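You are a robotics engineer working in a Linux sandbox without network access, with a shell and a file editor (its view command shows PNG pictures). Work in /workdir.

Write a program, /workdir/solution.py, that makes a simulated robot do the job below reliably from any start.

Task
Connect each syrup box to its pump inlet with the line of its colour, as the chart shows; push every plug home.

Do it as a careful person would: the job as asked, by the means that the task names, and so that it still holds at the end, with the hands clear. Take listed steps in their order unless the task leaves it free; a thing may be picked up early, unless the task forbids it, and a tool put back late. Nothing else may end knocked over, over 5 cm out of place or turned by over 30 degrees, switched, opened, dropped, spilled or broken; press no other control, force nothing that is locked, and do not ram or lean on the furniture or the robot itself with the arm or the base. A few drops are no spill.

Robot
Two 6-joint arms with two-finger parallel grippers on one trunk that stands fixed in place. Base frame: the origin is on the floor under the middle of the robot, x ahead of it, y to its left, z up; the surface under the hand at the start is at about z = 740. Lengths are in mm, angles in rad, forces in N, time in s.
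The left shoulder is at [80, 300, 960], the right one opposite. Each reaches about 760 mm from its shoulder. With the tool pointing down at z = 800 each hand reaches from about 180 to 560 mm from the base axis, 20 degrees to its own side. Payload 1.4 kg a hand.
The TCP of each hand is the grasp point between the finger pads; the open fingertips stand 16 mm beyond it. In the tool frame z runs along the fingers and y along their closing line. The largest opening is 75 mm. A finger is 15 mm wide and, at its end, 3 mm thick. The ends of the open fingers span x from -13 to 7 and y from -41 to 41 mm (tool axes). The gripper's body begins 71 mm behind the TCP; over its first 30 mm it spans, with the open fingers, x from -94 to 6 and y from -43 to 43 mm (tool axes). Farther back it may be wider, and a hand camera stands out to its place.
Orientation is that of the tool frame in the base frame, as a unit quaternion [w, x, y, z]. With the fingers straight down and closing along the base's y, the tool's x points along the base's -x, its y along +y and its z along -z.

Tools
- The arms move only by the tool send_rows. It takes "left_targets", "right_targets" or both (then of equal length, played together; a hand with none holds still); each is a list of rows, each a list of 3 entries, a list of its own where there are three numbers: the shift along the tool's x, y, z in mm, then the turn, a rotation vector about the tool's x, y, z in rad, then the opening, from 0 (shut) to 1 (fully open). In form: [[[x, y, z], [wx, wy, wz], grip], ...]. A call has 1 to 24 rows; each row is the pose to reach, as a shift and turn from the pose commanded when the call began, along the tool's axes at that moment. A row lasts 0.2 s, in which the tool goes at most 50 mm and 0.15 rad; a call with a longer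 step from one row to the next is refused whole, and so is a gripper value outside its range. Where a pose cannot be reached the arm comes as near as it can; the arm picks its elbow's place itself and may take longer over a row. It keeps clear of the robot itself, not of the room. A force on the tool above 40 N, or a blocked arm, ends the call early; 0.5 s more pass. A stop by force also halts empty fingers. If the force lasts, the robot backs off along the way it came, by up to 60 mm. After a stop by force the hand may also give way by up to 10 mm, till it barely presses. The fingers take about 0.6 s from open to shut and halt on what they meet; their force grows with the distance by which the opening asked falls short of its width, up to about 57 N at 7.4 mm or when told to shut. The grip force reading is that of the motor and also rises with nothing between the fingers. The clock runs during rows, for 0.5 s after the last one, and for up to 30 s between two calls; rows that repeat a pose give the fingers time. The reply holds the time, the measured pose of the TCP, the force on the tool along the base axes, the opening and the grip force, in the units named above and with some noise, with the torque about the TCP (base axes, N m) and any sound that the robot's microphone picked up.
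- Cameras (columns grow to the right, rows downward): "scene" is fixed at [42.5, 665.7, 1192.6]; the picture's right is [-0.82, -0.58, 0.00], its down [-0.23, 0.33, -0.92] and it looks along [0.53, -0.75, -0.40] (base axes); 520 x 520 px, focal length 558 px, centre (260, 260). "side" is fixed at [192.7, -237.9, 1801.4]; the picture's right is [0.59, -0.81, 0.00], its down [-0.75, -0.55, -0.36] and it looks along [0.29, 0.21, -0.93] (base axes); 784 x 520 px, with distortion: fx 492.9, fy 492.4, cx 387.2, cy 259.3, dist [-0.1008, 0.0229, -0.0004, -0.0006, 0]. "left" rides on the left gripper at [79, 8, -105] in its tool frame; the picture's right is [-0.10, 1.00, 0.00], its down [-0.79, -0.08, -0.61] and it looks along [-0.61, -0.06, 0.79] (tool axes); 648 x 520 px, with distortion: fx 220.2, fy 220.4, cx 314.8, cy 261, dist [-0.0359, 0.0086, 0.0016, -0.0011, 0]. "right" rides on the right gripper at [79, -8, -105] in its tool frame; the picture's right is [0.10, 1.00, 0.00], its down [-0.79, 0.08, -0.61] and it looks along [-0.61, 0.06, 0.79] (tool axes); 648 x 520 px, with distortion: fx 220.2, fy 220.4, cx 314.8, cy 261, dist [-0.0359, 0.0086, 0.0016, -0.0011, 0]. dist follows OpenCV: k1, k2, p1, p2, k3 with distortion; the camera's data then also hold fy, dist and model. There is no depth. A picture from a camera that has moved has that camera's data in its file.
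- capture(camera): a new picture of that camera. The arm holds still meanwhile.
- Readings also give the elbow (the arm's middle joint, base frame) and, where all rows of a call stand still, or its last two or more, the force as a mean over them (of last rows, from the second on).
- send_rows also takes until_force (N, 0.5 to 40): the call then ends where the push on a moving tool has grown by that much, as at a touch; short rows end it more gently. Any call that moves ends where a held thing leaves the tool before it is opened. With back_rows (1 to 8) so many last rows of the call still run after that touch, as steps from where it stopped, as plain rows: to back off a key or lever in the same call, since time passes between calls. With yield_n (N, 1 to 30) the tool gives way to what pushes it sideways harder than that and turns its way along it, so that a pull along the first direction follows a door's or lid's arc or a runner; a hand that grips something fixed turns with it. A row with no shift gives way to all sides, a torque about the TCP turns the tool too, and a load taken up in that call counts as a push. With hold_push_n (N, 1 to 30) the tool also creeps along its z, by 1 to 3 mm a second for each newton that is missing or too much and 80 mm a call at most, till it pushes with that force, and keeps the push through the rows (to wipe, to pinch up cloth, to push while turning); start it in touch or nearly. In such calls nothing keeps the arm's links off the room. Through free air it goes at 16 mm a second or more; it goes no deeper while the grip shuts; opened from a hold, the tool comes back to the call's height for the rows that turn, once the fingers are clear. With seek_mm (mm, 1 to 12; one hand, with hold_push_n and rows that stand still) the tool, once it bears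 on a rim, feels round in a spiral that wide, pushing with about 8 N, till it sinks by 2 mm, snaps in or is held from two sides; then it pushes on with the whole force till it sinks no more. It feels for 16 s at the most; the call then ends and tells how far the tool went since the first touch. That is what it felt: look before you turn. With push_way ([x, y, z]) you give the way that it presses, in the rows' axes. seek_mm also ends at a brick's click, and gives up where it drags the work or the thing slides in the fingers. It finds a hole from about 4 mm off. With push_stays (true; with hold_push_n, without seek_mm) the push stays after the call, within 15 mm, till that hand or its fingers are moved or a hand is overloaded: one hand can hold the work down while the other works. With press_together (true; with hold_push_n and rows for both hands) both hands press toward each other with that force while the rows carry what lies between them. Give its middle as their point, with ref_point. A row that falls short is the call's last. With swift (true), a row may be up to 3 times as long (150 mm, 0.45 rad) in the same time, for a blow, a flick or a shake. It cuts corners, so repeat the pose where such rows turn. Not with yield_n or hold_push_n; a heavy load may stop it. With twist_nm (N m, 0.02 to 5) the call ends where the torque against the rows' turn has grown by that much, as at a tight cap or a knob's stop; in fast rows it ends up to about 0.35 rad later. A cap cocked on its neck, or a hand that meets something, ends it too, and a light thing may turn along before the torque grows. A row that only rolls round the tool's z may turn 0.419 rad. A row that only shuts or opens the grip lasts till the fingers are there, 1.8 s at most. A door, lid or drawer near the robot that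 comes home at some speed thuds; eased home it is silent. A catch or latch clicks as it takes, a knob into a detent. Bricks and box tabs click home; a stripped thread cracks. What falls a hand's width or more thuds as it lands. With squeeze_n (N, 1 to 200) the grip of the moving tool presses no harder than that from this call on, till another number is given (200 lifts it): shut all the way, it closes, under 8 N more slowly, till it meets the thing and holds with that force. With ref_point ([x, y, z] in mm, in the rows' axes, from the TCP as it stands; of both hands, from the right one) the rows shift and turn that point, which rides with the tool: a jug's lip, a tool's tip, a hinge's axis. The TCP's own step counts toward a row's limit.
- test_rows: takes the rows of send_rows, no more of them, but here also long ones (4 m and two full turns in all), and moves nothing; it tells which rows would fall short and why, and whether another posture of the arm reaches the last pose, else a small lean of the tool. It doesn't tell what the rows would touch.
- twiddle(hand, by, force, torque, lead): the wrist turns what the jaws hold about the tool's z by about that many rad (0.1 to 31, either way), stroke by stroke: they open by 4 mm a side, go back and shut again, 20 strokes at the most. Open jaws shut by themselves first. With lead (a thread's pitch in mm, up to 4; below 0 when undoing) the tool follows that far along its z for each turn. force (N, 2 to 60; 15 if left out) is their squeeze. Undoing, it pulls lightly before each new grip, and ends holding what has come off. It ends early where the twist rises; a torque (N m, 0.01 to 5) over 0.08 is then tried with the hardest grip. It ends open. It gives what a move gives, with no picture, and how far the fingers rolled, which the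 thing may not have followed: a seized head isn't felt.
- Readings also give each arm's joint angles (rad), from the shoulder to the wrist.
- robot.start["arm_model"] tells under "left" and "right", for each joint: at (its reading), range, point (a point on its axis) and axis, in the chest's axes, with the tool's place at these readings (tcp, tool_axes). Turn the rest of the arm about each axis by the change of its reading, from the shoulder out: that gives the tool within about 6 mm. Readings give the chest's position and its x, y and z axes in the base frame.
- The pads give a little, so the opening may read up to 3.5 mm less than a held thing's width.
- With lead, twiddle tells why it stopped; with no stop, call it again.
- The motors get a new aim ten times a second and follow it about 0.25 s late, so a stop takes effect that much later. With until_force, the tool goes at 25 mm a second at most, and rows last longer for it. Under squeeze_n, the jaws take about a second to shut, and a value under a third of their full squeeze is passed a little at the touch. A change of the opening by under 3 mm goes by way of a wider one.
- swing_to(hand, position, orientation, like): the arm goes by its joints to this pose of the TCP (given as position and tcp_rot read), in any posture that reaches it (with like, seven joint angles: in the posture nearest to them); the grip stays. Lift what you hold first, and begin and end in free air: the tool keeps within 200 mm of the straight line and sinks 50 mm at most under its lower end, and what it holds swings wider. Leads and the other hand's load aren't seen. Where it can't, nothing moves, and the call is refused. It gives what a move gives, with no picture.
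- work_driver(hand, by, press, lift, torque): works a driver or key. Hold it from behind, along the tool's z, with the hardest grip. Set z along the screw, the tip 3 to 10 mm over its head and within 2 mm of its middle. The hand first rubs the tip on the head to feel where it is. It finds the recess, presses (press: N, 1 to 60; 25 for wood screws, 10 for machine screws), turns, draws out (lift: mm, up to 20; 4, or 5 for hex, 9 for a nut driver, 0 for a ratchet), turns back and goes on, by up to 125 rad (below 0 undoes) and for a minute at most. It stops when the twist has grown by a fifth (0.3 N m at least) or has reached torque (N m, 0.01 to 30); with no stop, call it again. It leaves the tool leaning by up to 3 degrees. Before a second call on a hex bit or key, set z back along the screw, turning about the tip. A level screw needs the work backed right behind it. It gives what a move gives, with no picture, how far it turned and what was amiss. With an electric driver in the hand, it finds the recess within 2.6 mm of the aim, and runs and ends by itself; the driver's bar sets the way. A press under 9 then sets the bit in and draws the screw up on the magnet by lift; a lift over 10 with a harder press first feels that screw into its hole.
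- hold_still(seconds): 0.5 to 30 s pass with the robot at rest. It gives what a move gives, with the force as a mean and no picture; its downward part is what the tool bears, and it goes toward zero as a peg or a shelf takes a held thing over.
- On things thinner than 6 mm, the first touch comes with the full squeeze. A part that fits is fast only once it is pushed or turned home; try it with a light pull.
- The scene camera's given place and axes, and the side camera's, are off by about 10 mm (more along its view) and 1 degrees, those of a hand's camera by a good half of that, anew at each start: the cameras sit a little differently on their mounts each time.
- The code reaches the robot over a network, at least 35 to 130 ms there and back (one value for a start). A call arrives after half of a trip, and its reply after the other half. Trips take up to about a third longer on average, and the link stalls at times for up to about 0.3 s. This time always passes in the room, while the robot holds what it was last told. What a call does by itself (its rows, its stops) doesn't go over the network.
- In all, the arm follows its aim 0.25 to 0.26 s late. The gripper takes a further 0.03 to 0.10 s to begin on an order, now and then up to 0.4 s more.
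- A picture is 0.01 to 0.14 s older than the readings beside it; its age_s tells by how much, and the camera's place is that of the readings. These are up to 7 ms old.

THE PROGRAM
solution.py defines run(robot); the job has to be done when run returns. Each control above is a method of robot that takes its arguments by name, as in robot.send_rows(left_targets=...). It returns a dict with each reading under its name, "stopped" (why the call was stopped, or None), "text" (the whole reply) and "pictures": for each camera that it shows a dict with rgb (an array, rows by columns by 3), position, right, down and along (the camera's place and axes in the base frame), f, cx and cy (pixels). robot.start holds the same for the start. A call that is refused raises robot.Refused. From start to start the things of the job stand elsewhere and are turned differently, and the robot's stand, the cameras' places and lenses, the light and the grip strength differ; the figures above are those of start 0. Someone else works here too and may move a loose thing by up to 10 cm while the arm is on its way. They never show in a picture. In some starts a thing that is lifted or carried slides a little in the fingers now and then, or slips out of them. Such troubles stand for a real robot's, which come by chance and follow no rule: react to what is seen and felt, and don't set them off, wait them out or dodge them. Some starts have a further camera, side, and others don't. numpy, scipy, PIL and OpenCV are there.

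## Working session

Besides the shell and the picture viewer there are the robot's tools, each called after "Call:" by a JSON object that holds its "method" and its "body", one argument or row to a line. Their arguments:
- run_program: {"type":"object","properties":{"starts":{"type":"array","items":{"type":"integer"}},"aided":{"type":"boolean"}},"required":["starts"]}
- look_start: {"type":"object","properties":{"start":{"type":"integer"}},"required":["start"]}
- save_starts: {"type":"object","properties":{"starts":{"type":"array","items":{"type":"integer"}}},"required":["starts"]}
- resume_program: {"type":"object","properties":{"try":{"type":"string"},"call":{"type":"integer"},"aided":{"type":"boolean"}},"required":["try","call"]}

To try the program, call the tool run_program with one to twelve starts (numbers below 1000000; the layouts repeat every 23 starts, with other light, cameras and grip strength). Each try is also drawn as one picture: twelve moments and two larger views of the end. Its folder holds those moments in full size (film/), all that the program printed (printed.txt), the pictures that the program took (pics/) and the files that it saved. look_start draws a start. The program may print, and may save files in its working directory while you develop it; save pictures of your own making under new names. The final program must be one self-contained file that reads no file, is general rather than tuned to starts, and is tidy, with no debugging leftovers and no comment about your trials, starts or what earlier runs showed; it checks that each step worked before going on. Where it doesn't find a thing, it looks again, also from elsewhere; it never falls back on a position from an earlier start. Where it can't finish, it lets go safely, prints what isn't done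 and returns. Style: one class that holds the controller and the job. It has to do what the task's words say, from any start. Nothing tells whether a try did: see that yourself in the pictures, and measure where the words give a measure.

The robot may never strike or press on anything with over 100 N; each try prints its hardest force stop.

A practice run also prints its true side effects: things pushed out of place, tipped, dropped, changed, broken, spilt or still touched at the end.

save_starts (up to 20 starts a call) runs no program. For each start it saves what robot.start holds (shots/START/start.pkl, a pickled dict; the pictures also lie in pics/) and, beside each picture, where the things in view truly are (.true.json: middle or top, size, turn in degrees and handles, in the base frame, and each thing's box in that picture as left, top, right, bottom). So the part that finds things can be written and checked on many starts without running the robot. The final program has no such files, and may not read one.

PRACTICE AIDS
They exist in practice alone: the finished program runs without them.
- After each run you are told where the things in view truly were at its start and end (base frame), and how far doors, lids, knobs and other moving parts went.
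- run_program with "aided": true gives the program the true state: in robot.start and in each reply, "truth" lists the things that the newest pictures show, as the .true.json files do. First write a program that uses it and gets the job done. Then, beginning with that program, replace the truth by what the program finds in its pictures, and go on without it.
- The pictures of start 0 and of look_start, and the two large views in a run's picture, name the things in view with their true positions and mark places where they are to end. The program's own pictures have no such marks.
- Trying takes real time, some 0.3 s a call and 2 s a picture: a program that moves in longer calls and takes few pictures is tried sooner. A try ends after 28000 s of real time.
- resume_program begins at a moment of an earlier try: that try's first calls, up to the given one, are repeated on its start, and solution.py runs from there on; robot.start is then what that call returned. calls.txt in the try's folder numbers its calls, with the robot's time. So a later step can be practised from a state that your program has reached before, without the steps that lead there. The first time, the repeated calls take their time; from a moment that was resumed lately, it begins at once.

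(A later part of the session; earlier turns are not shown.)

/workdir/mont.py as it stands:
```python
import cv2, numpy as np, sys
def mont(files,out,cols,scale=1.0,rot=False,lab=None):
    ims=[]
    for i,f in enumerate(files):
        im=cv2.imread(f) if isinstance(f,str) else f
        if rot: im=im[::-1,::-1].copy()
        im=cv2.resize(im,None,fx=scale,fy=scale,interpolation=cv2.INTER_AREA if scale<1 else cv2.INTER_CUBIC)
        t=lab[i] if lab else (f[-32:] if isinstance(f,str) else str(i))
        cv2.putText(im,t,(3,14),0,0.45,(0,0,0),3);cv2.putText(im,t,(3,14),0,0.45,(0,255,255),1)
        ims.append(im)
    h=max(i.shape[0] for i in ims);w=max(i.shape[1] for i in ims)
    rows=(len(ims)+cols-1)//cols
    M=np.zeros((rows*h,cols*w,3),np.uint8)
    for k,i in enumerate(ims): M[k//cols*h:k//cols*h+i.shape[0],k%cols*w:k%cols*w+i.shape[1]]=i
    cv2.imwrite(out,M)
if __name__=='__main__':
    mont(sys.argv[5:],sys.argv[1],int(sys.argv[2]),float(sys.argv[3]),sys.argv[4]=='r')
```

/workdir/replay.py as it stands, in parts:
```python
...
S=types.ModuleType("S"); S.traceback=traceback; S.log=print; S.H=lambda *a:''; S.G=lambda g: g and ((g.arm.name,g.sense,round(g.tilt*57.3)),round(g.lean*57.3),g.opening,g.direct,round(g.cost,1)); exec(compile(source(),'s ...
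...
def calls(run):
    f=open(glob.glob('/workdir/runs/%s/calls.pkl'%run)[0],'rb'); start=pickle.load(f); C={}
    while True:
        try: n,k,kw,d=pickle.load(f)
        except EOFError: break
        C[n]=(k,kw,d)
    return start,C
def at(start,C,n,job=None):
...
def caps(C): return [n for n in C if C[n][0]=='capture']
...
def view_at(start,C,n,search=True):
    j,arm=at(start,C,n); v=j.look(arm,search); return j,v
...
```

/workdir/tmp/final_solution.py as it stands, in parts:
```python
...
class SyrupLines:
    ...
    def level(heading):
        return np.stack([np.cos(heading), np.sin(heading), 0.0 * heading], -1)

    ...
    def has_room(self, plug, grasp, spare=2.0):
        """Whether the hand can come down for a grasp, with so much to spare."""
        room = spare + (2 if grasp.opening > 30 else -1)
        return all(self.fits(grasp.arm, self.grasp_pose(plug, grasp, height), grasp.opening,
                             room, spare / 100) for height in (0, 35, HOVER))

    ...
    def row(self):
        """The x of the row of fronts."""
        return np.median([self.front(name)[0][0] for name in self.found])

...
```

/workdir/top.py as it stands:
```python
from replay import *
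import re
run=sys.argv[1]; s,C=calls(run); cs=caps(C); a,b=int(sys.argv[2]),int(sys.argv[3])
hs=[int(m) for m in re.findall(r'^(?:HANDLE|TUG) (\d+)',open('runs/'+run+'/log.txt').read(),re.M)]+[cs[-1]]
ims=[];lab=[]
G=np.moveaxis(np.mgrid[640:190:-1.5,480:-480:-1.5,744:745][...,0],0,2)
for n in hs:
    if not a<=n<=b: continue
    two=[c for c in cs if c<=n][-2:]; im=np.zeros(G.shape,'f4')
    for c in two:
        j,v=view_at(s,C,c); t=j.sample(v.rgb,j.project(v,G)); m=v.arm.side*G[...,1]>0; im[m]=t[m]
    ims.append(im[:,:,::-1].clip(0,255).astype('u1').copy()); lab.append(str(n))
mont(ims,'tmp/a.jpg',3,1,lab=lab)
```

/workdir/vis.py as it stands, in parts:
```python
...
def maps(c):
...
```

View /workdir/tmp/a.jpg

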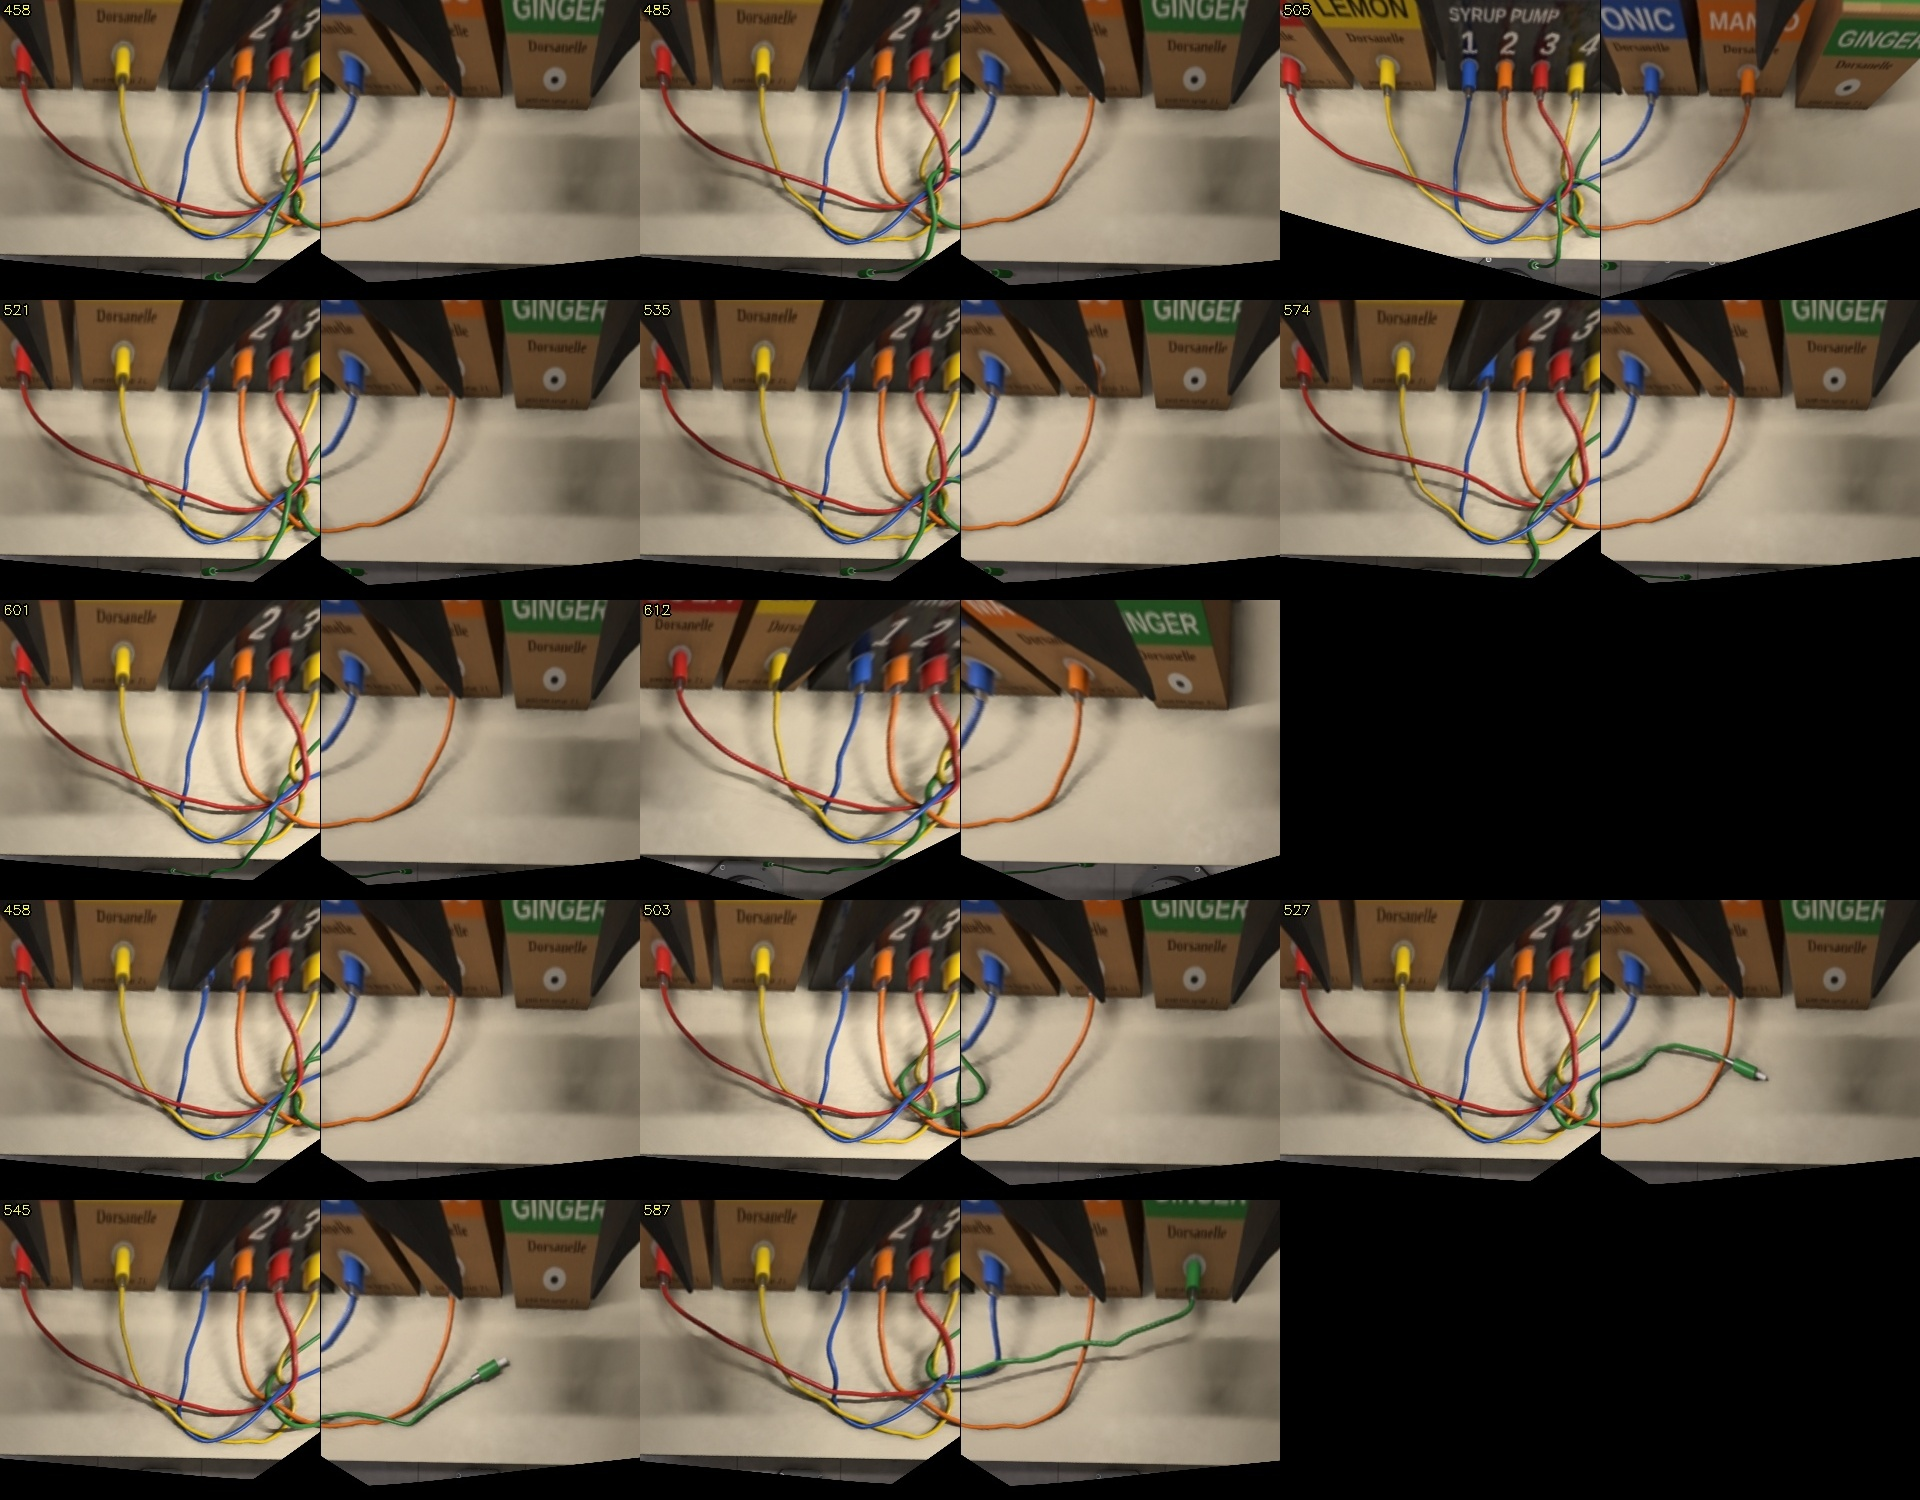

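```bash
cd /workdir && cat > /tmp/q.py <<'EOF'
from replay import *
import itertools
s,C=calls('030_start6918'); cs=caps(C)
j,arm=at(s,C,max(c for c in cs if c<=489)); R=S.Record
print(j.row())
for x in (238,250,290):
  for y in (0,60,120,180,250,330):
    out=[]
    for a in j.arms.values():
      for tilt in (-0.3,0,0.4):
        hs=[h for h in range(-180,180,15) if j.has_room(R(centre=np.array([x,y,740.]),axis=j.level(np.float64(h*S.DEG))),R(arm=a,sense=1,tilt=tilt,lean=0,skew=0.,opening=34),4)]
        if hs: out.append('%s %.1f: %s'%(a.name[0],tilt,' '.join(map(str,hs))))
    print(x,y,' | '.join(out))
EOF
python3 /tmp/q.py; grep -E -A5 "^TUG" runs/030_start6915/log.txt | cut -c1-150; python3 top.py 030_start6915 300 600
```

```text
476.2797180308073
238 0 l -0.3: -180 -165 -150 -135 -120 -105 -90 -75 -60 -45 -30 -15 0 15 30 45 60 | l 0.0: -180 -165 -150 -135 -120 -105 -90 -75 -60 -45 60 | l 0.4: -165 -150 -135 -120 -105 -90 -75 | r -0.3: -60 -45 -30 -15 0 15 30 45 60 75 90 105 120 135 150 165 | r 0.0: -60 60 75 90 105 120 135 150 165 | r 0.4: 75 90 105 120 135 150 165
238 60 l -0.3: -180 -165 -150 -135 -120 -105 -90 -75 -60 -45 -30 -15 0 15 30 45 60 75 | l 0.0: -165 -150 -135 -120 -105 -90 -75 -60 -45 60 | l 0.4: -150 -135 -120 -105 -90 -75 | r -0.3: -60 -45 -30 -15 0 15 30 105 120 135 150 165 | r 0.0: 60 75 90 105 120 135 150 165 | r 0.4: 75 90 105 120 135 150 165
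238 120 l -0.3: -180 -165 -150 -135 -120 -105 -90 -75 -60 -45 -30 -15 0 15 30 45 60 75 | l 0.0: -165 -150 -135 -120 -105 -90 -75 -60 -45 60 75 | l 0.4: -150 -135 -120 -105 -90 -75 | r -0.3: -45 -30 -15 0 135 150 165 | r 0.0: 60 75 90 105 120 135 150 165 | r 0.4: 75 90 105 120 135 150 165
238 180 l -0.3: -165 -150 -135 -120 -105 -90 -75 -60 -45 -30 -15 0 15 30 45 60 75 90 105 | l 0.0: -150 -135 -120 -105 -90 -75 -60 60 75 90 | l 0.4: -135 -120 -105 -90 -75 | r -0.3: -45 -30 165 | r 0.0: 165 | r 0.4: 75 90 105 120 135 150
238 250 l -0.3: -150 -135 -120 -105 -90 -75 -60 -45 -30 -15 0 15 30 45 60 75 90 105 120 | l 0.0: -135 -120 -105 -90 -75 -60 60 75 90 105 | l 0.4: -105 -90 -75 75
238 330 l -0.3: -120 -105 -90 -75 -60 -45 -30 -15 0 15 30 45 60 75 90 105 120 135 | l 0.0: -105 -90 -75 -60 60 75 90 105 120 135 | l 0.4: -90 -75 75 90 105
250 0 l -0.3: -180 -165 -150 -135 -120 -105 -90 -75 -60 -45 -30 -15 0 15 30 45 60 | l 0.0: -165 -150 -135 -120 -105 -90 -75 -60 -45 -30 45 60 | l 0.4: -165 -150 -135 -120 -105 -90 -75 -60 | r -0.3: -60 -45 -30 -15 0 15 30 45 60 75 90 105 120 135 150 165 | r 0.0: -60 -45 45 60 75 90 105 120 135 150 165 | r 0.4: 60 75 90 105 120 135 150 165
250 60 l -0.3: -180 -165 -150 -135 -120 -105 -90 -75 -60 -45 -30 -15 0 15 30 45 60 75 | l 0.0: -165 -150 -135 -120 -105 -90 -75 -60 -45 -30 45 60 | l 0.4: -150 -135 -120 -105 -90 -75 -60 | r -0.3: -60 -45 -30 -15 0 15 105 120 135 150 165 | r 0.0: 45 60 75 90 105 120 135 150 165 | r 0.4: 60 75 90 105 120 135 150 165
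250 120 l -0.3: -165 -150 -135 -120 -105 -90 -75 -60 -45 -30 -15 0 15 30 45 60 75 90 | l 0.0: -165 -150 -135 -120 -105 -90 -75 -60 -45 45 60 75 | l 0.4: -135 -120 -105 -90 -75 -60 | r -0.3: -45 -30 -15 135 150 165 | r 0.0: 45 60 75 90 105 120 135 150 165 | r 0.4: 60 75 90 105 120 135 150 165
250 180 l -0.3: -165 -150 -135 -120 -105 -90 -75 -60 -45 -30 -15 0 15 30 45 60 75 90 105 | l 0.0: -150 -135 -120 -105 -90 -75 -60 -45 45 60 75 90 | l 0.4: -135 -120 -105 -90 -75 -60 | r -0.3: -45 -30 165 | r 0.0: 165 | r 0.4: 75 90 105 120 135 150
250 250 l -0.3: -150 -135 -120 -105 -90 -75 -60 -45 -30 -15 0 15 30 45 60 75 90 105 120 | l 0.0: -135 -120 -105 -90 -75 -60 -45 45 60 75 90 105 | l 0.4: -105 -90 -75 -60 75
250 330 l -0.3: -120 -105 -90 -75 -60 -45 -30 -15 0 15 30 45 60 75 90 105 120 135 | l 0.0: -105 -90 -75 -60 -45 45 60 75 90 105 120 135 | l 0.4: -90 -75 75 90 105
290 0 l -0.3: -180 -165 -150 -135 -120 -105 -90 -75 -60 -45 -30 15 30 45 60 | l 0.0: -165 -150 -135 -120 -105 -90 -75 -60 -45 -30 -15 0 15 30 45 60 | l 0.4: -150 -135 -120 -105 -90 -75 -60 -45 -30 45 | r -0.3: -60 -45 -30 -15 0 15 30 45 60 75 90 105 120 135 150 165 | r 0.0: -60 -45 -30 -15 0 15 30 45 60 75 90 105 120 135 150 165 | r 0.4: -45 45 60 75 90 105 120 135 150
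290 60 l -0.3: -165 -150 -135 -120 -105 -90 -75 -60 -45 -30 30 45 60 75 | l 0.0: -165 -150 -135 -120 -105 -90 -75 -60 -45 -30 -15 0 15 30 45 60 | l 0.4: -150 -135 -120 -105 -90 -75 -60 -45 -30 45 60 | r -0.3: -60 -45 -30 -15 0 120 135 150 165 | r 0.0: -60 -45 -30 -15 0 15 30 45 60 75 90 105 120 135 150 165 | r 0.4: -45 45 60 75 90 105 120 135 150 165
290 120 l -0.3: -165 -150 -135 -120 -105 -90 -75 -60 -45 -30 45 60 75 90 | l 0.0: -150 -135 -120 -105 -90 -75 -60 -45 -30 -15 0 15 30 45 60 75 | l 0.4: -135 -120 -105 -90 -75 -60 -45 45 60 | r -0.3: -60 -45 -30 -15 150 165 | r 0.0: -45 -30 -15 0 15 105 120 135 150 165 | r 0.4: -45 45 60 75 90 105 120 135 150 165
290 180 l -0.3: -150 -135 -120 -105 -90 -75 -60 -45 -30 30 45 60 75 90 105 | l 0.0: -150 -135 -120 -105 -90 -75 -60 -45 -30 -15 0 15 30 45 60 75 90 | l 0.4: -120 -105 -90 -75 -60 -45 45 60 75 | r -0.3: -45 165 | r 0.0: -45 | r 0.4: 45 60 75 90 105 120 135
290 250 l -0.3: -150 -135 -120 -105 -90 -75 -60 -45 -30 30 45 60 75 90 105 120 | l 0.0: -135 -120 -105 -90 -75 -60 -45 -30 -15 0 15 30 45 60 75 90 105 | l 0.4: -105 -90 -75 -60 -45 45 60 75 90
290 330 l -0.3: -120 -105 -90 -75 -60 -45 -30 30 45 60 75 90 105 120 135 | l 0.0: -105 -90 -75 -60 -45 -30 -15 0 15 30 45 60 75 90 105 120 | l 0.4: -90 -75 -60 -45 45 60 75 90 105
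TUG 394 orange [ 486.77 -258.83  749.05] (array([384., -70., 740.]), 'right', 0.0, 0)
  hose 3 0.25
   ? orange orange [ 487. -259.  749.] -70 1.25 None 7.0
   ? green green [ 397. -273.  749.] -79 1.3 ('right', 1, 42) lean0 sk0 o33 direct 0.0 7.0
TUG 401 orange [ 487.31 -258.85  749.04] (array([374., -44., 740.]), 'right', 0.0, 0)
  hose 0 0.0
   ? orange orange [ 487. -259.  749.] -70 1.3 None 9.0
   ? green green [ 397. -273.  749.] -80 1.3 ('right', 1, 42) lean0 sk0 o33 direct 0.0 7.0
HANDLE 408 609.5 green green ('right', 1, 42) lean0 sk0 o33 direct 0.0
 look_for 410 0.14 [(array([ 0.74,  1.28, -0.38]), -81, np.float64(1.27), np.float64(0.6))]
--
TUG 488 orange [ 487.34 -258.61  749.06] (array([370., -40., 740.]), 'right', 0.0, 0)
  hose 0 0.0
   ? orange orange [ 487. -259.  749.] -69 1.22 None 11.0
TUG 495 orange [ 486.94 -259.04  749.04] (array([382., -70., 740.]), 'right', 0.0, 0)
  hose 4 0.39
   ? orange orange [ 487. -259.  749.] -69 1.26 None 13.0
TUG 502 orange [ 486.98 -258.94  749.04] (array([358., -18., 740.]), 'right', 0.0, 0)
  hose 0 0.41
  width 4.5 [-56.57  52.87  28.  ]
  held back [-42.43  39.65  26.  ] [16.19  4.53  3.62]
   ? orange orange [ 486. -258.  749.] -65 1.23 None 15.0
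TUG 519 orange [ 486.28 -258.5   748.99] (array([358., -62., 740.]), 'right', 0.0, 0)
  hose 0 0.46
  width 4.4 [-56.62  50.2   28.  ]
   ? orange orange [ 450. -215.  749.] -56 1.23 ('right', 1, 42) lean10 sk0 o33 direct 0.3 0.8
HANDLE 537 800.2 orange orange ('right', 1, 42) lean10 sk0 o33 direct 0.3
 look_for 539 0.14 [(array([ 0.28, -0.56, -0.37]), -55, np.float64(1.16), np.float64(0.54))]
```

View /workdir/tmp/a.jpg

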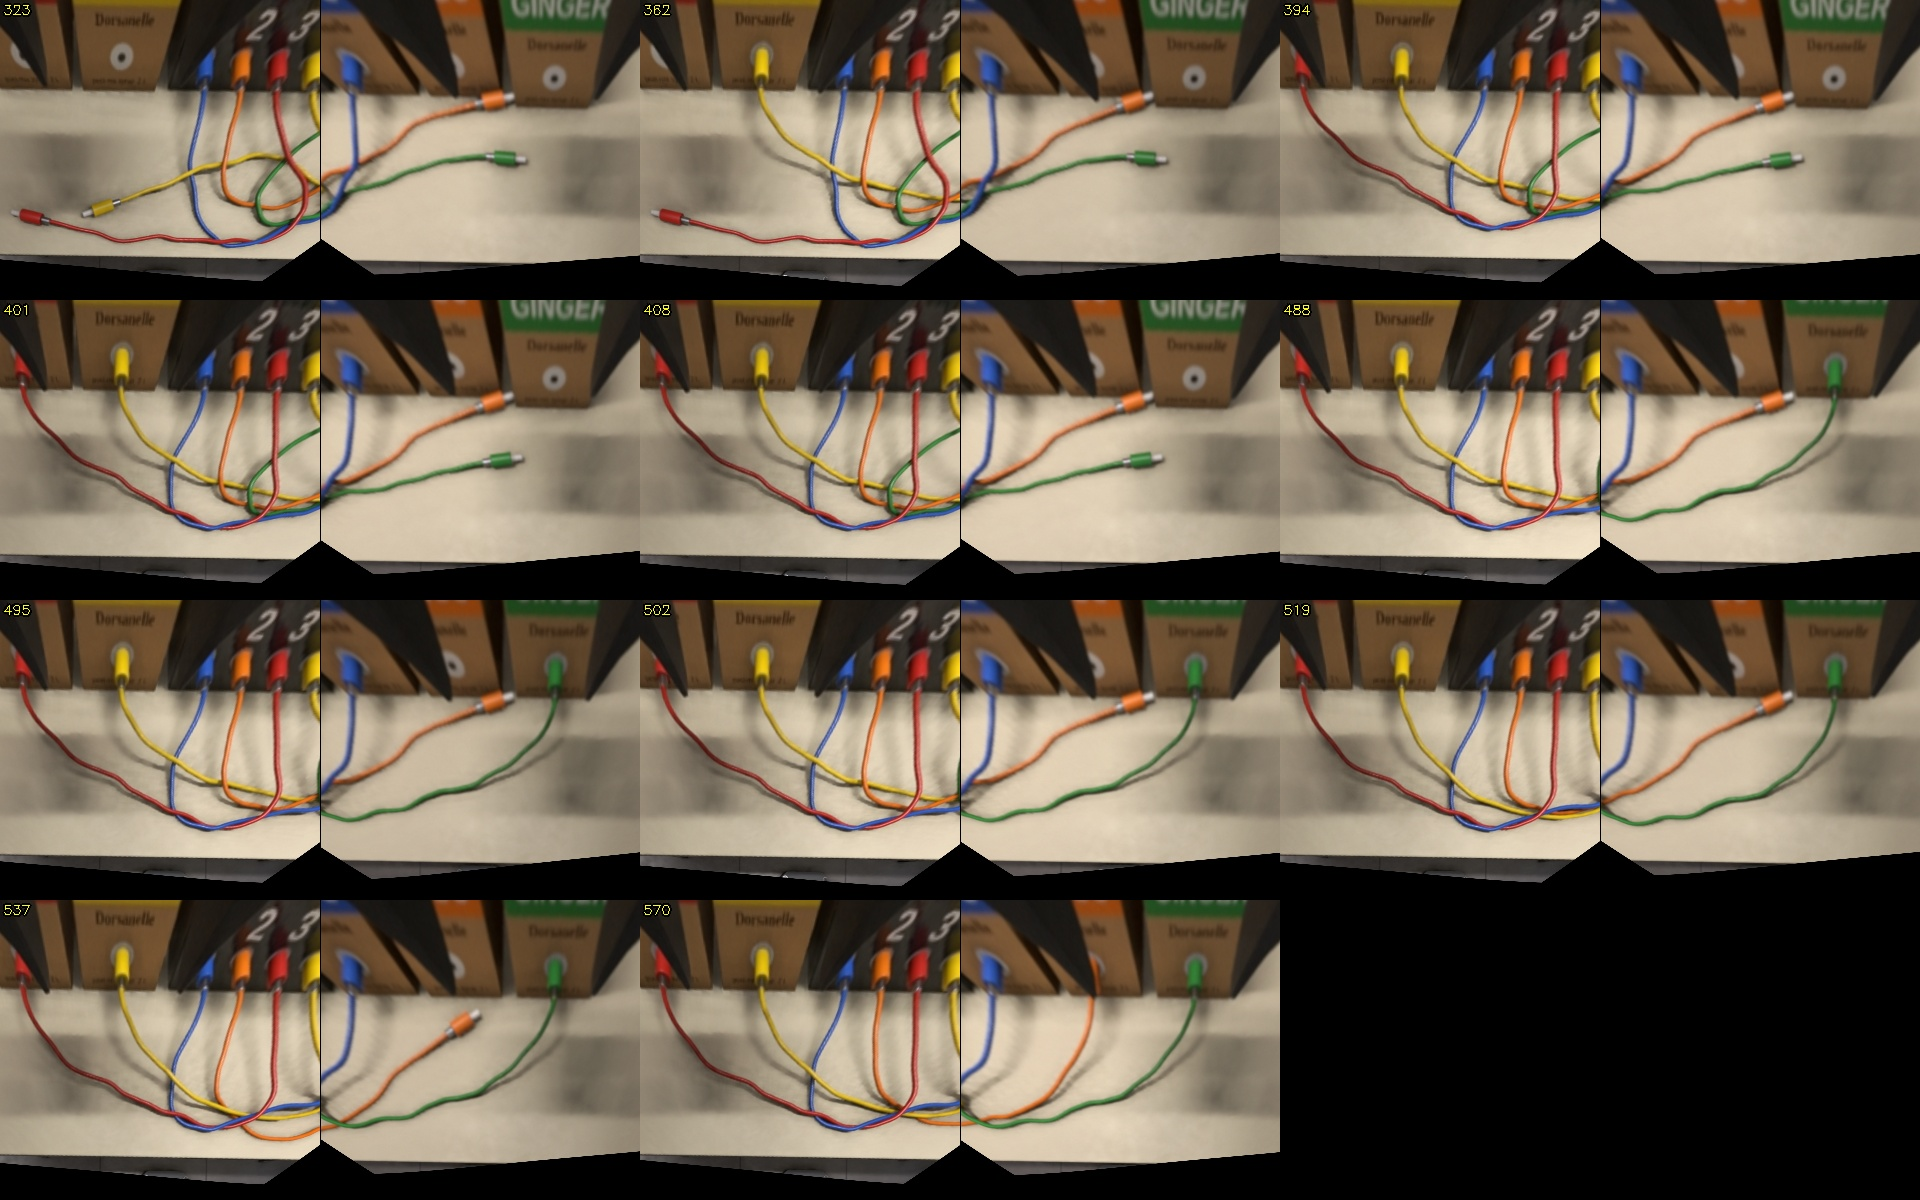

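```bash
cd /workdir && cat > /tmp/q.py <<'EOF'
from replay import *
s,C=calls('030_start6915'); cs=caps(C)
ns=[max(c for c in cs if c<=394 and C[c][1]['camera']=='right')]+[min(c for c in cs if c>n) for n in (394,488)]
ims=[]
for n in ns:
    j,v=view_at(s,C,n); ims+=[v.rgb[:,:,::-1].clip(0,255).astype('u1').copy(), cv2.cvtColor((v.maps['orange']*255).astype('u1'),cv2.COLOR_GRAY2BGR)]
    hsv=cv2.cvtColor(cv2.GaussianBlur(v.rgb,(0,0),.6),cv2.COLOR_RGB2HSV); m=(abs(hsv[...,0]-23)<12)&(hsv[...,1]>.5); m[:300]=0
    print(np.percentile(hsv[m],[10,50,90],axis=0).T, v.arm.gains)
mont(ims,'tmp/a.jpg',2,1)
EOF
python3 /tmp/q.py
```

```text
[[ 21.54  23.    27.24]
 [  0.53   0.64   0.84]
 [ 89.42 165.61 207.09]] [1.06 1.11 1.2 ]
[[ 22.74  29.04  30.07]
 [  0.51   0.54   0.64]
 [ 79.29 117.01 152.3 ]] [1.06 1.11 1.2 ]
[[ 23.43  29.16  30.19]
 [  0.51   0.55   0.62]
 [ 83.21 113.12 126.87]] [1.06 1.11 1.2 ]
```

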